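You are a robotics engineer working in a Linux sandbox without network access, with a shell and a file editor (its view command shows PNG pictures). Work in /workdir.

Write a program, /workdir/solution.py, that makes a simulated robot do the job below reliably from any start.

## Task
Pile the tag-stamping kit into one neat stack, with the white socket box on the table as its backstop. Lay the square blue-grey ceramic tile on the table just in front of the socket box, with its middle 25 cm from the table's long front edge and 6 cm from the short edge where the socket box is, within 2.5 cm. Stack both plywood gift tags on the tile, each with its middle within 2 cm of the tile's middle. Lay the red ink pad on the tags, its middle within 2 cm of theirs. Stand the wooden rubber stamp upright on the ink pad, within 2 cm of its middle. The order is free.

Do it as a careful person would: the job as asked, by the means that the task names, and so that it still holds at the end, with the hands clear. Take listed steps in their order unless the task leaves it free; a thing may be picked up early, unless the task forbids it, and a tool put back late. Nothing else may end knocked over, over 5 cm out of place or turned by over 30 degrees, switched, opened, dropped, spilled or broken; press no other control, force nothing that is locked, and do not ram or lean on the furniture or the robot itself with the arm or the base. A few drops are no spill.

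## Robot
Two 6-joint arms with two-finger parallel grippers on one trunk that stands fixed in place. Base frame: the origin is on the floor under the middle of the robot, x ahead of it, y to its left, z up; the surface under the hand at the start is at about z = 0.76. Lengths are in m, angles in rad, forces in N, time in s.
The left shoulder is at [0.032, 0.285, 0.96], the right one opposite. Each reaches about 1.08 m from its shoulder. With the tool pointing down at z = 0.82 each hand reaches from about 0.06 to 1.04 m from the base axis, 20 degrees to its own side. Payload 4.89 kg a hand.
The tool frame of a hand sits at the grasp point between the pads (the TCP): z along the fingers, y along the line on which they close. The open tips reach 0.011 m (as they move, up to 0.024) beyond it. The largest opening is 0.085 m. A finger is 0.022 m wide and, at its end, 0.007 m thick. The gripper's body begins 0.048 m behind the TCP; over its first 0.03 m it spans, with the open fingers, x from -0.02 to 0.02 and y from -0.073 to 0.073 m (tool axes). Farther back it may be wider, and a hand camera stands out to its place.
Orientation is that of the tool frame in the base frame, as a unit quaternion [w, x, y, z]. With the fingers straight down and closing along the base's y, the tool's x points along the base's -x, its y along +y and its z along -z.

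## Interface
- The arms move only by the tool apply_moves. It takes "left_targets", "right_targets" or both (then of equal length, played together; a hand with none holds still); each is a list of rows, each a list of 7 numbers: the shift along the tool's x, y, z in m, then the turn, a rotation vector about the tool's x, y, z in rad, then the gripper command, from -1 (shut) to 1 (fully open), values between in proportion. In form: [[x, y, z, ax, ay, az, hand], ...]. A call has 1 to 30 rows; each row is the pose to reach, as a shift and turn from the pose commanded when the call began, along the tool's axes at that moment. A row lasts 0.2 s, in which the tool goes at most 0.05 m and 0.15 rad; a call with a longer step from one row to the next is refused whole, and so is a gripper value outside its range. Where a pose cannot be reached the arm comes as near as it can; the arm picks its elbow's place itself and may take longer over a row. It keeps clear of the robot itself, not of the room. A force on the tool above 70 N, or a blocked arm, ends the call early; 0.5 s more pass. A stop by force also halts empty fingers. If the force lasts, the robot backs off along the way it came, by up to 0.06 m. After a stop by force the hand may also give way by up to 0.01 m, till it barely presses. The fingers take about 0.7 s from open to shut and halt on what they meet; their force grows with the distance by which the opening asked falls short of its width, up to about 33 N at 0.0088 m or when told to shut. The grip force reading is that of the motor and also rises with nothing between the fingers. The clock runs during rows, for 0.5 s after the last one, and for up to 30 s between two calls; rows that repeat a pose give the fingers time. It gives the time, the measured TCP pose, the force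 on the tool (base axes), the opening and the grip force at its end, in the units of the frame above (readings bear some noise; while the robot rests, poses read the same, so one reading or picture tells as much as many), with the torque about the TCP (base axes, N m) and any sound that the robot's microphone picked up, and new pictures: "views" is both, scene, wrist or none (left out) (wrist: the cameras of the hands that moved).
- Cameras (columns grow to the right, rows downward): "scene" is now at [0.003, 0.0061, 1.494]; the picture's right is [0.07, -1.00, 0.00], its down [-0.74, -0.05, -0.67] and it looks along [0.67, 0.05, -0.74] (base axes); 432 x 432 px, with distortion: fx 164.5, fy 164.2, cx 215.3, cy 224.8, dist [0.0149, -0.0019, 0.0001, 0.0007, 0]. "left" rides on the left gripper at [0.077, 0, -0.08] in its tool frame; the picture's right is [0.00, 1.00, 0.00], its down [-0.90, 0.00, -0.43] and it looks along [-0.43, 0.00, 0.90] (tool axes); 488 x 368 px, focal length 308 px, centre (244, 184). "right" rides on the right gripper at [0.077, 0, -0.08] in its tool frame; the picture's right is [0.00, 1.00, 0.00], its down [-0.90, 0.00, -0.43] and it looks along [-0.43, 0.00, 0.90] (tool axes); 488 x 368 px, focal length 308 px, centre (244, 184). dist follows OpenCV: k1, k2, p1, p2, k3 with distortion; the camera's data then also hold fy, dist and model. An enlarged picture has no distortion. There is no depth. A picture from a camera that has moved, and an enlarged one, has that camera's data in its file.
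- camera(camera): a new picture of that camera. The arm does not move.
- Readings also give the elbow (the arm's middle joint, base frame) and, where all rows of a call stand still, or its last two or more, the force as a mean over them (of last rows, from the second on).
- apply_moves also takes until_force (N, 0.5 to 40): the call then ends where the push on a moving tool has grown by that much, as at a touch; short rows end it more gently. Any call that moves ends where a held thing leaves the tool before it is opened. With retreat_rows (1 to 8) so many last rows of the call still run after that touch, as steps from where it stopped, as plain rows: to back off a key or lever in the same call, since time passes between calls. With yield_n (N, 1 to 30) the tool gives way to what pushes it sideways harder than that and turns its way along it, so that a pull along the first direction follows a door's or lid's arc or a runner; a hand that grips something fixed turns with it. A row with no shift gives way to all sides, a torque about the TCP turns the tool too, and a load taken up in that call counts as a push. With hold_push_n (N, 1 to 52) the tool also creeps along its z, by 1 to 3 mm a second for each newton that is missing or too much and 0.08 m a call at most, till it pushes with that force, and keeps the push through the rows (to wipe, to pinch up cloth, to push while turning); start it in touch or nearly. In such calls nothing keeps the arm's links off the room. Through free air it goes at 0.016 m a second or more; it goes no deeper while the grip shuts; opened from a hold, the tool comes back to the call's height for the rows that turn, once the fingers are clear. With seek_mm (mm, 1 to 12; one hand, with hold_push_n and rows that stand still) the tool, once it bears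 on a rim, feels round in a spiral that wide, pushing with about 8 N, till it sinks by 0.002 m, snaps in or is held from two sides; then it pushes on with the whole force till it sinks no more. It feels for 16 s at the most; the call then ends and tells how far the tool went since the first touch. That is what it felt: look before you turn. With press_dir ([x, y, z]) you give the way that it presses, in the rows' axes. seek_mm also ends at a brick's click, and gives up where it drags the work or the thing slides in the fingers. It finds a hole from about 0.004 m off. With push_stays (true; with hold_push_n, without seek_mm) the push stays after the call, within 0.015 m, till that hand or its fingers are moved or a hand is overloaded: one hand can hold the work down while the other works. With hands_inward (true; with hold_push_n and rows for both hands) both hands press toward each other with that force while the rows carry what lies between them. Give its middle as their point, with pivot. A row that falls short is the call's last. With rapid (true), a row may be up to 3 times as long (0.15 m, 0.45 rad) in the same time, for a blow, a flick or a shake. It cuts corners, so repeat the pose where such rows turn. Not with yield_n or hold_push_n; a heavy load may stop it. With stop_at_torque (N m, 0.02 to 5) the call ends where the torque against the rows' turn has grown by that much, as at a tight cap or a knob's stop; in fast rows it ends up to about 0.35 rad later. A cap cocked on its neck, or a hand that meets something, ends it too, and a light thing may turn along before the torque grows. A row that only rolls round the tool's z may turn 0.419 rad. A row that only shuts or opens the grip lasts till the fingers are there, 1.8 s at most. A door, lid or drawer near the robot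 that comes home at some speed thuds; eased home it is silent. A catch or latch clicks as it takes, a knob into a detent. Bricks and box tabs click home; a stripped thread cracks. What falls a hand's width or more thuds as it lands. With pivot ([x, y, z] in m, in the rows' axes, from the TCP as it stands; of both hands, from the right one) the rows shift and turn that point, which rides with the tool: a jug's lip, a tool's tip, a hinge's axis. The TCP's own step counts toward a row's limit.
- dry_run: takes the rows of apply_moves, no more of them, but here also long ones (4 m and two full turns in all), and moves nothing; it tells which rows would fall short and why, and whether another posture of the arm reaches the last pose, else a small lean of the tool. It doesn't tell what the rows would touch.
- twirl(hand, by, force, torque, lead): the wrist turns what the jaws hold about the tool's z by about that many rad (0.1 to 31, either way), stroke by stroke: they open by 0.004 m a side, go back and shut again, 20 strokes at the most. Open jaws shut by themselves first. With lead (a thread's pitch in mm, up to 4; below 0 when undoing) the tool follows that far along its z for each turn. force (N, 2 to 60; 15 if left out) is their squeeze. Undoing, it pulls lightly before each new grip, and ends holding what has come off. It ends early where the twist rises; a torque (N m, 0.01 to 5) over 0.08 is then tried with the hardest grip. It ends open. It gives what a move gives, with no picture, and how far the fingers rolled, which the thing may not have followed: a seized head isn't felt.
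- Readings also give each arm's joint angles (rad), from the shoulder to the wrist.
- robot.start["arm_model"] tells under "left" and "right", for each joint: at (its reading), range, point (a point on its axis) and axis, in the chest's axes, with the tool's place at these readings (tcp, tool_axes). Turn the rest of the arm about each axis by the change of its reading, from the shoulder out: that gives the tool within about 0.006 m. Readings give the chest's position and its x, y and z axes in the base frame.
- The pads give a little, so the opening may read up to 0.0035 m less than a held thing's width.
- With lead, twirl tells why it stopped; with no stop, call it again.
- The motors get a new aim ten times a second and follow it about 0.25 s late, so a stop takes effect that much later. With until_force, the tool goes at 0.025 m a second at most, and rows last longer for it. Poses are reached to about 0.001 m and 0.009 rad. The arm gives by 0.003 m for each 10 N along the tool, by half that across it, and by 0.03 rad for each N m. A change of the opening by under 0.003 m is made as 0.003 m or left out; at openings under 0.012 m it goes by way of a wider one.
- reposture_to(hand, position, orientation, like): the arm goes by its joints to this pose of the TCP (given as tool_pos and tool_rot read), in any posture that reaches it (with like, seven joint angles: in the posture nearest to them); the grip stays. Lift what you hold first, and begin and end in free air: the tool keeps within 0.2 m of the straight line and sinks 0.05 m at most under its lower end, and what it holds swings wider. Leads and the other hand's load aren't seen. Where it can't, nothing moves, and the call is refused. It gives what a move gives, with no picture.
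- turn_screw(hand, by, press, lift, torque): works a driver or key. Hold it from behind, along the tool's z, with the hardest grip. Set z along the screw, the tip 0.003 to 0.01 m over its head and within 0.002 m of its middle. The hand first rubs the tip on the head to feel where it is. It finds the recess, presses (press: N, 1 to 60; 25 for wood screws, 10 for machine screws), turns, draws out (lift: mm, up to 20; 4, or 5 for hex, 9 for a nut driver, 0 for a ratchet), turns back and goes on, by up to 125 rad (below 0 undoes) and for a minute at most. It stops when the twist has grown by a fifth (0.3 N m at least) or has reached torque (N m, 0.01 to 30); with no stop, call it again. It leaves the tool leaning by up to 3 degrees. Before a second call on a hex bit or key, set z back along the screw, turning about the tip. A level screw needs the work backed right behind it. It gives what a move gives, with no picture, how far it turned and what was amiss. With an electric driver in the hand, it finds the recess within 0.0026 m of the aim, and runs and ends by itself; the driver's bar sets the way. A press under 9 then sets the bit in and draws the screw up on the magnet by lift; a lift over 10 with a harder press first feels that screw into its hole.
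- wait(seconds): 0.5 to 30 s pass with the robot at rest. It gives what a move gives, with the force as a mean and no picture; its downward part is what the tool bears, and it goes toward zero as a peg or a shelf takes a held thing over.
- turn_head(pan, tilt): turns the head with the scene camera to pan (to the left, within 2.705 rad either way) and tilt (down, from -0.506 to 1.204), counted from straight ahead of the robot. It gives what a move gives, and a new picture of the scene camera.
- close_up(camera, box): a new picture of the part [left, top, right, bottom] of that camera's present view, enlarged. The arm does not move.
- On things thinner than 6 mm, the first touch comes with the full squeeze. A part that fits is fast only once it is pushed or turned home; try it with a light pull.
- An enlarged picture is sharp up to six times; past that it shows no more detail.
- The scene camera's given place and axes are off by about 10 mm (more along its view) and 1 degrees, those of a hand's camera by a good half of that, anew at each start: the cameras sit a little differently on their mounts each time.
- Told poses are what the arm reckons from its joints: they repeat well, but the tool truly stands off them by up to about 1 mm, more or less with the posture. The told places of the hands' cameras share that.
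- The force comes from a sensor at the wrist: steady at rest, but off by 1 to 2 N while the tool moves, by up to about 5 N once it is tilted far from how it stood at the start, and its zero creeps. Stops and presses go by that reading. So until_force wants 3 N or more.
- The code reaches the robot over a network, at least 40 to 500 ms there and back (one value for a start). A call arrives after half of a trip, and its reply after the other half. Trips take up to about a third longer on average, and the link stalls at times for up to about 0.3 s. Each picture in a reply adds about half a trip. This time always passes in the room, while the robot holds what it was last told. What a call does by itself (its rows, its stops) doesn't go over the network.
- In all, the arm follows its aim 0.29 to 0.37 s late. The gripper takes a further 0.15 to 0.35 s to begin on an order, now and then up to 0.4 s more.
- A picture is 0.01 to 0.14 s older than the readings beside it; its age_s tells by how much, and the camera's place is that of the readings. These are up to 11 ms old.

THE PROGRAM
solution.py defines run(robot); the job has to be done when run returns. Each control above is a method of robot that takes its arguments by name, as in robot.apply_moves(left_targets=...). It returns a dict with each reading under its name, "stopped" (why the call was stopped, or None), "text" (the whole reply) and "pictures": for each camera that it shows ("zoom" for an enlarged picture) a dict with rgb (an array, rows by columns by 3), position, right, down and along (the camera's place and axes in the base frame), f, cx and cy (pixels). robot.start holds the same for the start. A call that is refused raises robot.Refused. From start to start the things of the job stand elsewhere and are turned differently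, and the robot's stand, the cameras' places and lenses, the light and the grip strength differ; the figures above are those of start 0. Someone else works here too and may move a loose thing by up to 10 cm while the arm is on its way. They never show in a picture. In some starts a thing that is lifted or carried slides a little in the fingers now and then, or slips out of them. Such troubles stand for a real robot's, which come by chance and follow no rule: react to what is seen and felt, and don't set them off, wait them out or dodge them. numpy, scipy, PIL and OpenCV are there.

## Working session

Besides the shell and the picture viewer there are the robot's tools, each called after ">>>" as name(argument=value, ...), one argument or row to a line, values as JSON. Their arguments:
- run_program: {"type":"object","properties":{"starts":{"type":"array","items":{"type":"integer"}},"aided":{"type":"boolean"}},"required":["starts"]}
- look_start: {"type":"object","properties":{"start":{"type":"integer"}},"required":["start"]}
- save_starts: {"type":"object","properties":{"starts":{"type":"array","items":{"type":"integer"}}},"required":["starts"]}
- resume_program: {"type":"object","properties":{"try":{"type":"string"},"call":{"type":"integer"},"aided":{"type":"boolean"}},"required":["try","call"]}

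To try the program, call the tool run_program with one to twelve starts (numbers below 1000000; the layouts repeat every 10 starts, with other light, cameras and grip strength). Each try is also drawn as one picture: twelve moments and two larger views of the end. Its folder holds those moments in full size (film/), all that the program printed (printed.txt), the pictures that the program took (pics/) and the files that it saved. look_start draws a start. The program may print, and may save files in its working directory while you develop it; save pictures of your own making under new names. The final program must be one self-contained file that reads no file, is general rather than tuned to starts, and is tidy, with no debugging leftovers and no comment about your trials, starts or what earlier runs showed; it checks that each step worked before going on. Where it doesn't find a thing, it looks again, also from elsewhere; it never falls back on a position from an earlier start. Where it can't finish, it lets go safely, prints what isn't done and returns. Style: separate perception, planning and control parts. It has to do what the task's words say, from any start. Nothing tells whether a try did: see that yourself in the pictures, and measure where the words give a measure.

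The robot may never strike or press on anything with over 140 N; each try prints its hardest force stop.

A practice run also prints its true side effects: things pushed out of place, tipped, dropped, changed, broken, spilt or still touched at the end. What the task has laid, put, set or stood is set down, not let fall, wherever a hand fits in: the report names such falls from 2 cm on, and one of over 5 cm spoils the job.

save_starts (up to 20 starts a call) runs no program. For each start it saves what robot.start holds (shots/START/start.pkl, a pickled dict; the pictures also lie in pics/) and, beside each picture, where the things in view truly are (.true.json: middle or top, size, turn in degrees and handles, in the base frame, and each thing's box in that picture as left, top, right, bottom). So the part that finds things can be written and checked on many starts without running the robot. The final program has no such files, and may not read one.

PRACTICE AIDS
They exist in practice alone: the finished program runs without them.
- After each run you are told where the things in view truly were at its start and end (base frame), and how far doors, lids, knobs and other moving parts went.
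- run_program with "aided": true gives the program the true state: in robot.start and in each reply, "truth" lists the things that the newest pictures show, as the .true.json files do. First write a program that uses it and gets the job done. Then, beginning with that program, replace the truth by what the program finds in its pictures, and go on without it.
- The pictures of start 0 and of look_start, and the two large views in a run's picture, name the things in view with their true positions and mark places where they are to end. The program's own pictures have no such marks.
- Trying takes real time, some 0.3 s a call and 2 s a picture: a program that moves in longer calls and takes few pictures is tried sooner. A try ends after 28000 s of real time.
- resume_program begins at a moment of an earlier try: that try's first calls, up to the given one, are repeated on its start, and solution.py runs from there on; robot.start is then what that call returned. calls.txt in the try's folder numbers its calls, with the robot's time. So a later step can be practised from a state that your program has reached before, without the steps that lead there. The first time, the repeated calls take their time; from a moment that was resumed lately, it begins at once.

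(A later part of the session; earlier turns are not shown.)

>>> run_program(
  starts=[0,2,4,6],
  aided=true,
)

```text
start 0: the program ran to its end; ended at 429 s after 166 calls; force stops 0; side effects: none; picture: runs/008_start0/film.png
truly, at the start (base frame, m): drip tile middle [0.718, 0.046, 0.763], turned -135.0 degrees; craft table top top [1.248, 0.166, 0.76], turned -135.0 degrees; plywood gift tag middle [0.634, -0.125, 0.761], turned -135.0 degrees; plywood gift tag middle [0.557, -0.071, 0.761], turned -135.0 degrees; ink pad middle [0.994, 0.119, 0.767], turned -135.0 degrees; rubber stamp middle [0.739, -0.051, 0.792], turned -135.0 degrees; glue gun plug middle [0.757, -0.261, 0.803], turned -135.0 degrees; glue gun cord middle [0.908, -0.313, 0.768]
truly, at the end (base frame, m): drip tile middle [0.685, -0.196, 0.763], turned 135.0 degrees; craft table top top [1.248, 0.166, 0.76], turned -135.0 degrees; plywood gift tag middle [0.685, -0.196, 0.77], turned 135.0 degrees; plywood gift tag middle [0.685, -0.197, 0.767], turned 135.0 degrees; ink pad middle [0.684, -0.197, 0.779], turned 135.0 degrees; rubber stamp middle [0.679, -0.199, 0.819], turned 134.0 degrees; pencil middle [0.378, -0.689, 0.824], turned -132.0 degrees; foam bud middle [0.393, -0.767, 0.839], turned -135.0 degrees; foam bud middle [0.428, -0.802, 0.839], turned -135.0 degrees; foam bud tray middle [0.41, -0.82, 0.835], turned -135.0 degrees; foam bud middle [0.463, -0.838, 0.839], turned -135.0 degrees; foam bud middle [0.393, -0.838, 0.839], turned -135.0 degrees
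truly, parts that move: loaded glue stick slides from 0 (shut) to 62 (open) mm: 0 at the start, 0 to 0 on the way, 0 at the end; glue gun trigger slides from 0 (shut) to 10 (open) mm: -0 at the start, -0 to -0 on the way, -0 at the end
,0 t0 |  tag(0.042 0.064 0.001) e[-2 -1  0],0 t0 |  pad(0.489 0.240 0.007) e[1 0 0],-0 t0 | tamp(0.186 0.179 0.032) e[-1 -1  0],-0 t0
  #32  tag e[-1  1  0],0 t0 |  tag e[-2  1  0],-0 t0 | tamp e[-2  0  0],-1 t0
#33 carry right gift tag (0.060 0.156 0.001) h45 l0 o68 off0 -> (0.240 0.270 0.001) h0 z0.042
  #39 in hand [ 0.8  1.8 -0.4] -0.0 e[-1  1  0],-0 t0
  down dz 0.6
  #44  tag e[-1  1  0],0 t0 | tamp MOVED 17 to (0.199 0.166 0.032) e[-1 17  0],-89 t0
  #46 tamp MOVED 18 to (0.186 0.179 0.032) e[-2 -1  0],-6 t0
  #47 tile e[-1  2  0],0 t0 | tamp e[-2  1  0],-0 t0
#48 carry right tile (0.242 0.094 0.003) h45 l0 o85 off0 -> STACK+0(0.047 0.243 0.003) h-45 z0.016
  #54 in hand [0.8 1.7 2. ] 0.0 e[ 1  1 -1],0 t1
  down dz 0.5
  #62 tile e[0 1 0],-0 t0 |  tag e[0 0 0],0 t0 | tamp e[-1  0  0],-0 t0
  #65  tag e[-4 -1  0],-0 t0
#66 carry right gift tag (0.040 0.063 0.001) h45 l0 o68 off-0 -> STACK+0(0.047 0.243 0.007) h-45 z0.018
  #72 in hand [-1.8  1.  -0.7] -0.0 e[0 1 1],-0 t0
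  down dz 0.3
  #80 tile e[0 0 0],-0 t0 |  tag e[0 0 0],0 t0 |  tag e[-1  1  0],-0 t0 | tamp e[-1  0  0],-0 t0
  #83  tag e[-1  1  0],-0 t0
#84 carry right gift tag (0.240 0.270 0.001) h-0 l0 o68 off0 -> STACK+0(0.046 0.243 0.010) h-45 z0.090
  #89 STOP stopped in row 7 (right hand): the held thing left the tool; the commanded pose is now the measured one
Setback: the load slipped out of the fingers
  #92  tag MOVED 33 to (0.242 0.269 0.001) e[-1  1  0],0 t0 | tamp e[-1  0  0],0 t0
  #95  tag e[-1  1  0],-0 t0
#96 carry right gift tag (0.242 0.269 0.001) h-4 l0 o68 off0 -> STACK+0(0.046 0.243 0.010) h-45 z0.090
  #102 in hand [-0.2  1.1 -0.6] -1.0 e[-1  1  1],0 t1
  down dz 0.5
  #110 tile e[0 1 0],-0 t0 |  tag e[-1  1  0],0 t0 | tamp e[-1  0  0],-0 t0
  #115  pad e[0 0 0],-0 t0
#116 carry left ink pad (0.488 0.239 0.007) h35 l30 o85 off12 -> (0.360 0.170 0.007) h35 z0.090
  #122 in hand: not found e[ 0 -1  1],0 t0
  down dz 0.1
  #127  pad e[-1 -1  0],-0 t0
  #130  pad e[0 0 0],-0 t0
#131 carry left ink pad (0.361 0.169 0.007) h44 l0 o78 off-0 -> STACK-14(0.046 0.243 0.019) h-45 z0.024
  #137 in hand [ 2.5  1.3 -1.3] 0.0 e[-1  1  2],-0 t0
  down dz 0.3
  #145  pad e[0 1 0],-0 t0 | tamp e[-1  1  0],-0 t0
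  #148 tamp e[-1 -1  0],-1 t0
#149 carry left stamp (0.186 0.180 0.032) h44 l0 o44 off-0 -> STACK+0(0.040 0.241 0.059) h-45 z0.039
  #155 in hand [1.8 0.7 1.2] 1.0 e[-2  1 -1],1 t0
  down dz -0.0
  #163  pad e[0 1 0],-1 t0 | tamp e[-1  2  0],1 t0
The kit is stacked.
calls 167 cpu 50

start 2: the program ran to its end; ended at 279 s after 122 calls; force stops 0; side effects: none; picture: runs/008_start2/film.png
truly, at the start (base frame, m): drip tile middle [0.894, 0.187, 0.763], turned -135.0 degrees; craft table top top [1.283, 0.202, 0.76], turned -135.0 degrees; plywood gift tag middle [0.908, 0.067, 0.761], turned -135.0 degrees; plywood gift tag middle [0.62, 0.002, 0.761], turned -135.0 degrees; ink pad middle [0.975, 0.299, 0.767], turned -135.0 degrees; rubber stamp middle [0.807, 0.165, 0.792], turned -135.0 degrees; glue gun plug middle [0.792, -0.226, 0.803], turned -135.0 degrees
truly, at the end (base frame, m): drip tile middle [0.719, -0.158, 0.763], turned -135.0 degrees; craft table top top [1.283, 0.202, 0.76], turned -135.0 degrees; plywood gift tag middle [0.72, -0.159, 0.77], turned 135.0 degrees; plywood gift tag middle [0.72, -0.159, 0.767], turned 135.0 degrees; ink pad middle [0.719, -0.158, 0.779], turned 135.0 degrees; rubber stamp middle [0.714, -0.157, 0.819], turned 135.0 degrees; pencil middle [0.414, -0.654, 0.824], turned -132.0 degrees; foam bud middle [0.428, -0.732, 0.839], turned -135.0 degrees; foam bud middle [0.463, -0.767, 0.839], turned -135.0 degrees; foam bud middle [0.393, -0.767, 0.839], turned -135.0 degrees; foam bud tray middle [0.446, -0.785, 0.835], turned -135.0 degrees; foam bud middle [0.499, -0.802, 0.839], turned -135.0 degrees
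truly, parts that move: glue gun switch turns from -12 (shut) to 12 (open) degrees: 12 at the start, 12 to 12 on the way, 12 at the end
survey z 0.7596 site [0.047 0.243] corner [ 0.5146 -0.0209] tile(0.416 0.121 0.003) e[1 1 0],0 t0 |  tag(0.340 0.216 0.001) e[0 0 0],0 t0 |  tag(0.091 0.057 0.001) e[-1  1  0],0 t0 |  pad(0.554 0.099 0.007) e[2 2 0],-0 t0 | tamp(0.338 0.075 0.032) e[0 1 0],-0 t0
  #32 tile e[0 0 0],0 t0 |  tag e[ 1 -2  0],-0 t0 |  pad e[3 2 0],0 t0 | tamp e[-1  0  0],1 t0
#33 carry left tile (0.415 0.122 0.003) h-45 l0 o85 off0 -> STACK+0(0.047 0.243 0.003) h-45 z0.016
  #39 in hand [-1.4 -0.9  0. ] -0.0 e[ 1 -2  0],-0 t1
  down dz 1.2
  #47 tile e[0 0 0],-0 t0
  #50  tag e[2 0 0],0 t0
#51 carry left gift tag (0.092 0.060 0.001) h45 l0 o68 off0 -> STACK+0(0.048 0.242 0.007) h-45 z0.018
  #57 in hand [ 1.2 -0.7 -2.2] 0.0 e[0 1 3],0 t0
  down dz 0.6
  #65 tile e[1 0 0],-0 t0 |  tag e[0 1 0],0 t0
  #68  tag e[2 0 0],0 t0
#69 carry left gift tag (0.341 0.217 0.001) h45 l5 o68 off0 -> STACK+0(0.048 0.242 0.010) h-45 z0.021
  #75 in hand [ 1.5 -0.8 -2.6] 0.0 e[-1  0  3],1 t0
  down dz 0.7
  #83 tile e[1 0 0],-0 t0 |  tag e[-1  1  0],-0 t0
  #86  pad e[2 1 0],0 t0
#87 carry left ink pad (0.554 0.100 0.007) h45 l5 o78 off0 -> STACK-16(0.048 0.242 0.019) h-45 z0.024
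  #94 in hand [ 1.5 -0.5 -0.9] -0.0 e[ 0 -1  1],0 t0
  down dz 0.4
  #102  pad e[0 0 0],-0 t0
  #105 tamp e[1 0 0],0 t0
#106 carry left stamp (0.339 0.076 0.032) h45 l0 o44 off-0 -> STACK+0(0.045 0.241 0.059) h-45 z0.039
  #112 in hand [ 7.2 -0.3  1.6] -0.0 e[-4  4 -2],-0 t1
  down dz 0.1
  #120 tile e[1 0 0],-0 t0 |  pad e[1 0 0],-0 t0 | tamp MOVED 5 to (0.044 0.236 0.059) e[-1  0  0],-2 t0
The kit is stacked.
calls 123 cpu 38

start 4: the program ran to its end; ended at 359 s after 152 calls; force stops 0; side effects: none; picture: runs/008_start4/film.png
truly, at the start (base frame, m): drip tile middle [0.937, 0.159, 0.763], turned -135.0 degrees; craft table top top [1.319, 0.166, 0.76], turned -135.0 degrees; plywood gift tag middle [0.941, -0.057, 0.761], turned -135.0 degrees; plywood gift tag middle [0.77, -0.05, 0.761], turned -135.0 degrees; ink pad middle [1.027, 0.031, 0.767], turned -135.0 degrees; rubber stamp middle [0.863, 0.193, 0.792], turned -135.0 degrees; glue gun plug middle [0.827, -0.261, 0.803], turned -135.0 degrees
truly, at the end (base frame, m): drip tile middle [0.756, -0.192, 0.763], turned -135.0 degrees; craft table top top [1.319, 0.166, 0.76], turned -135.0 degrees; plywood gift tag middle [0.755, -0.193, 0.77], turned 135.0 degrees; plywood gift tag middle [0.754, -0.193, 0.767], turned 135.0 degrees; ink pad middle [0.753, -0.191, 0.779], turned 135.0 degrees; rubber stamp middle [0.751, -0.191, 0.819], turned -45.0 degrees; pencil middle [0.449, -0.689, 0.824], turned -132.0 degrees; foam bud middle [0.463, -0.767, 0.839], turned -135.0 degrees; foam bud middle [0.428, -0.802, 0.839], turned -135.0 degrees; foam bud middle [0.499, -0.802, 0.839], turned -135.0 degrees; foam bud tray middle [0.481, -0.82, 0.835], turned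 -135.0 degrees; foam bud middle [0.463, -0.838, 0.839], turned -135.0 degrees; foam bud middle [0.534, -0.838, 0.839], turned -135.0 degrees
truly, parts that move: glue gun switch turns from -12 (shut) to 12 (open) degrees: 12 at the start, 12 to 12 on the way, 12 at the end; glue gun trigger slides from 0 (shut) to 10 (open) mm: -0 at the start, -0 to -0 on the way, -0 at the end
survey z 0.7600 site [0.047 0.243] corner [ 0.5523 -0.0564] tile(0.424 0.120 0.003) e[ 0 -1  0],-0 t0 |  tag(0.274 0.276 0.001) e[ 0 -1  0],0 t0 |  tag(0.158 0.150 0.001) e[0 0 0],0 t0 |  pad(0.397 0.274 0.007) e[0 0 0],0 t0 | tamp(0.394 0.044 0.032) e[-1 -2  0],0 t0
  #33 tile e[ 1 -2  0],0 t0 |  pad e[-2 -1  0],-0 t0 | tamp e[ 0 -2  0],1 t0
#34 carry left tile (0.424 0.122 0.003) h-45 l5 o85 off0 -> STACK+0(0.047 0.243 0.003) h-45 z0.016
Setback: a finger came down on something beside the tile
  #39 tile MOVED 58 to (0.481 0.115 0.003) e[ 0 -2  0],-0 t0 |  tag e[ 0 -1  0],0 t0 |  pad e[-1 -1  0],0 t0 | tamp e[ 0 -2  0],-0 t0
  #42 tile e[ 1 -2  0],-0 t0
#43 carry left tile (0.481 0.116 0.003) h-43 l10 o85 off0 -> STACK+0(0.047 0.243 0.003) h-45 z0.016
  #49 in hand [-0.5 -0.7  1.7] 0.0 e[ 1 -3 -2],0 t1
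  down dz 0.0
  #57 tile e[ 0 -2  0],-0 t0
  #62  tag e[1 1 0],0 t0
#63 carry right gift tag (0.160 0.150 0.001) h45 l0 o68 off0 -> STACK+0(0.047 0.241 0.007) h-45 z0.018
  #69 in hand [-1.4  0.6  0.3] 0.0 e[ 1 -1  1],0 t0
  down dz 0.3
  #77 tile e[ 1 -1  0],-0 t0 |  tag e[ 1 -1  0],0 t0 |  tag e[ 1 -1  0],0 t0
  #80  tag e[2 1 0],0 t0 |  pad MOVED 4 to (0.400 0.274 0.007) e[2 2 0],-1 t0
#81 carry right gift tag (0.276 0.276 0.001) h45 l10 o68 off0 -> STACK+0(0.048 0.241 0.010) h-45 z0.021
  #87 in hand [-0.8  0.5 -0.1] 0.0 e[ 1 -1  1],-0 t0
  down dz 0.2
  #95 tile e[ 2 -1  0],-0 t0 |  tag e[0 0 0],0 t0
  #98  pad e[0 0 0],0 t0
#101 carry right ink pad (0.398 0.274 0.007) h45 l40 o85 off-10 -> (0.220 0.230 0.007) h0 z0.016
  #107 in hand [ 1.5 -0.   5.4] 0.0 e[ 2  0 -6],0 t0
  down dz -0.1
  #112  pad e[3 0 0],0 t0
  #115  pad e[2 0 0],0 t0
#116 carry right ink pad (0.221 0.231 0.007) h0 l0 o78 off0 -> STACK-16(0.046 0.240 0.019) h-45 z0.024
  #122 in hand [-0.7  0.4  0.5] 0.0 e[ 2 -2 -1],0 t1
  down dz -0.1
  #130  pad e[ 1 -1  0],0 t0
  #134 tamp e[ 0 -2  0],-0 t0
#135 carry left stamp (0.394 0.044 0.032) h45 l-5 o44 off-0 -> STACK+0(0.045 0.237 0.059) h135 z0.039
  #141 in hand: not found e[0 0 0],-0 t0
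  down dz -0.6
  #149  pad e[-1  0  0],0 t0 | tamp e[-1 -1  1],0 t0
The kit is stacked.
calls 153 cpu 40

start 6: the program ran to its end; ended at 338 s after 174 calls; force stops 0; side effects: none; picture: runs/008_start6/film.png
truly, at the start (base frame, m): drip tile middle [0.822, 0.013, 0.763], turned -135.0 degrees; craft table top top [1.319, 0.166, 0.76], turned -135.0 degrees; plywood gift tag middle [0.733, -0.104, 0.761], turned -135.0 degrees; plywood gift tag middle [0.688, -0.074, 0.761], turned -135.0 degrees; ink pad middle [1.022, 0.126, 0.767], turned -135.0 degrees; rubber stamp middle [0.779, 0.098, 0.792], turned -135.0 degrees; glue gun plug middle [0.827, -0.261, 0.803], turned -135.0 degrees; glue gun cord middle [0.979, -0.313, 0.768]
truly, at the end (base frame, m): drip tile middle [0.755, -0.194, 0.763], turned -135.0 degrees; craft table top top [1.319, 0.166, 0.76], turned -135.0 degrees; plywood gift tag middle [0.755, -0.195, 0.77], turned 135.0 degrees; ink pad middle [0.754, -0.195, 0.779], turned 135.0 degrees; rubber stamp middle [0.75, -0.194, 0.819], turned 134.0 degrees; pencil middle [0.449, -0.689, 0.824], turned -132.0 degrees; foam bud middle [0.463, -0.767, 0.839], turned -135.0 degrees; foam bud middle [0.428, -0.802, 0.839], turned -135.0 degrees; foam bud middle [0.499, -0.802, 0.839], turned -135.0 degrees; foam bud tray middle [0.481, -0.82, 0.835], turned -135.0 degrees; foam bud middle [0.463, -0.838, 0.839], turned -135.0 degrees; foam bud middle [0.534, -0.838, 0.839], turned -135.0 degrees
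truly, parts that move: loaded glue stick slides from 0 (shut) to 62 (open) mm: 0 at the start, 0 to 0 on the way, 0 at the end; glue gun trigger slides from 0 (shut) to 10 (open) mm: -0 at the start, -0 to -0 on the way, -0 at the end
1],0 t0 |  pad(0.465 0.207 0.007) e[ 3  1 -1],-0 t0 | tamp(0.271 0.053 0.032) e[ 1  0 -1],-0 t0
  #31  tag e[ 0  1 -1],-0 t0 |  tag e[ 0  1 -1],0 t0
#32 slide right gift tag (0.096 0.162 0.001) h-15 l0 o40 by [-0.     0.025  0.   ]
  #38 tile e[ 0  2 -1],-0 t0 |  tag e[-1  1 -1],-0 t0 |  tag e[ 0  1 -1],0 t0
  #41 tile e[ 1  2 -1],0 t0 |  tag e[-1  0 -1],-0 t0 |  tag e[-2  0 -1],-0 t0
#42 carry right gift tag (0.096 0.186 0.001) h45 l0 o68 off0 -> (0.220 0.250 0.001) h-0 z0.016
Setback: the jaws stopped at 0.038 m instead of 0.050 m
  #49 tile e[ 0  1 -1],-0 t0 |  tag MOVED 8 to (0.097 0.193 0.001) e[-1  0 -1],-0 t0 |  tag e[-1  0 -1],-0 t0
  #52  tag e[-1  0 -1],-1 t0 |  tag e[-1  1 -1],-0 t0
#53 carry right gift tag (0.097 0.193 0.001) h44 l0 o68 off0 -> (0.220 0.250 0.001) h-1 z0.016
  #59 in hand [ 0.   0.9 -0.5] -0.0 e[-1  0  0],0 t1
  down dz 0.5
  #64 tile e[-1  1 -1],-0 t0 |  tag e[-1  1 -1],0 t0
  #67 tile e[ 0  0 -1],-0 t0 |  tag e[ 0  0 -1],0 t0 | tamp e[ 1  0 -1],0 t0
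#68 carry right tile (0.241 0.143 0.003) h-45 l0 o85 off-0 -> STACK+0(0.047 0.243 0.003) h-45 z0.016
  #74 in hand [-0.4  1.1  1.8] -0.0 e[ 1  0 -2],-0 t0
  down dz 0.7
  #82 tile e[ 0  0 -1],-0 t0 |  tag e[ 0  1 -1],0 t0
  #85 tile e[ 0 -2 -1],0 t0 |  tag e[-1  0 -1],-0 t0
#86 carry right gift tag (0.084 0.108 0.001) h45 l0 o68 off0 -> STACK+0(0.046 0.243 0.007) h-45 z0.018
  #92 in hand [-0.2  1.  -0.4] 0.0 e[0 1 0],-1 t1
  down dz 0.8
  #100 tile e[ 0  0 -1],-0 t0 |  tag e[ 0  1 -1],0 t0 |  tag e[-1  1 -1],-0 t0
  #103  tag e[-1  1 -1],0 t0
#104 carry right gift tag (0.220 0.250 0.001) h-1 l0 o68 off0 -> STACK+0(0.047 0.242 0.010) h-45 z0.021
  #110 in hand [ 1.2  1.2 -1. ] 0.0 e[0 1 0],-1 t1
  down dz 0.4
  #118 tile e[ 0  0 -1],-0 t0 |  tag e[-1  1 -1],-1 t0
  #123  pad e[ 4  1 -1],0 t0
#124 carry left ink pad (0.466 0.207 0.007) h25 l35 o85 off4 -> (0.240 0.210 0.007) h25 z0.016
  #130 in hand: not found e[ 1 -1  3],4 t3
  down dz 5.3
  #135  pad e[ 2  0 -1],-0 t0
  #139  pad e[-1  0 -1],-1 t0
#140 carry right ink pad (0.240 0.207 0.007) h39 l0 o78 off-0 -> STACK-10(0.046 0.242 0.019) h-45 z0.024
  #146 in hand [0.1 1.5 0.8] -0.0 e[ 1  0 -1],-0 t0
  down dz 0.7
  #154  pad e[ 0  0 -1],-0 t0
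  #157 tamp e[-1  0 -1],-0 t0
#158 carry right stamp (0.270 0.052 0.032) h45 l0 o44 off0 -> STACK+0(0.044 0.241 0.059) h-45 z0.039
  #164 in hand [-1.4  2.3  6.4] 0.0 e[ 1  1 -7],0 t0
  down dz 0.9
  #172  pad e[ 1  1 -1],-0 t0 | tamp e[ 0  2 -1],4 t0
The kit is stacked.
calls 175 cpu 37
```

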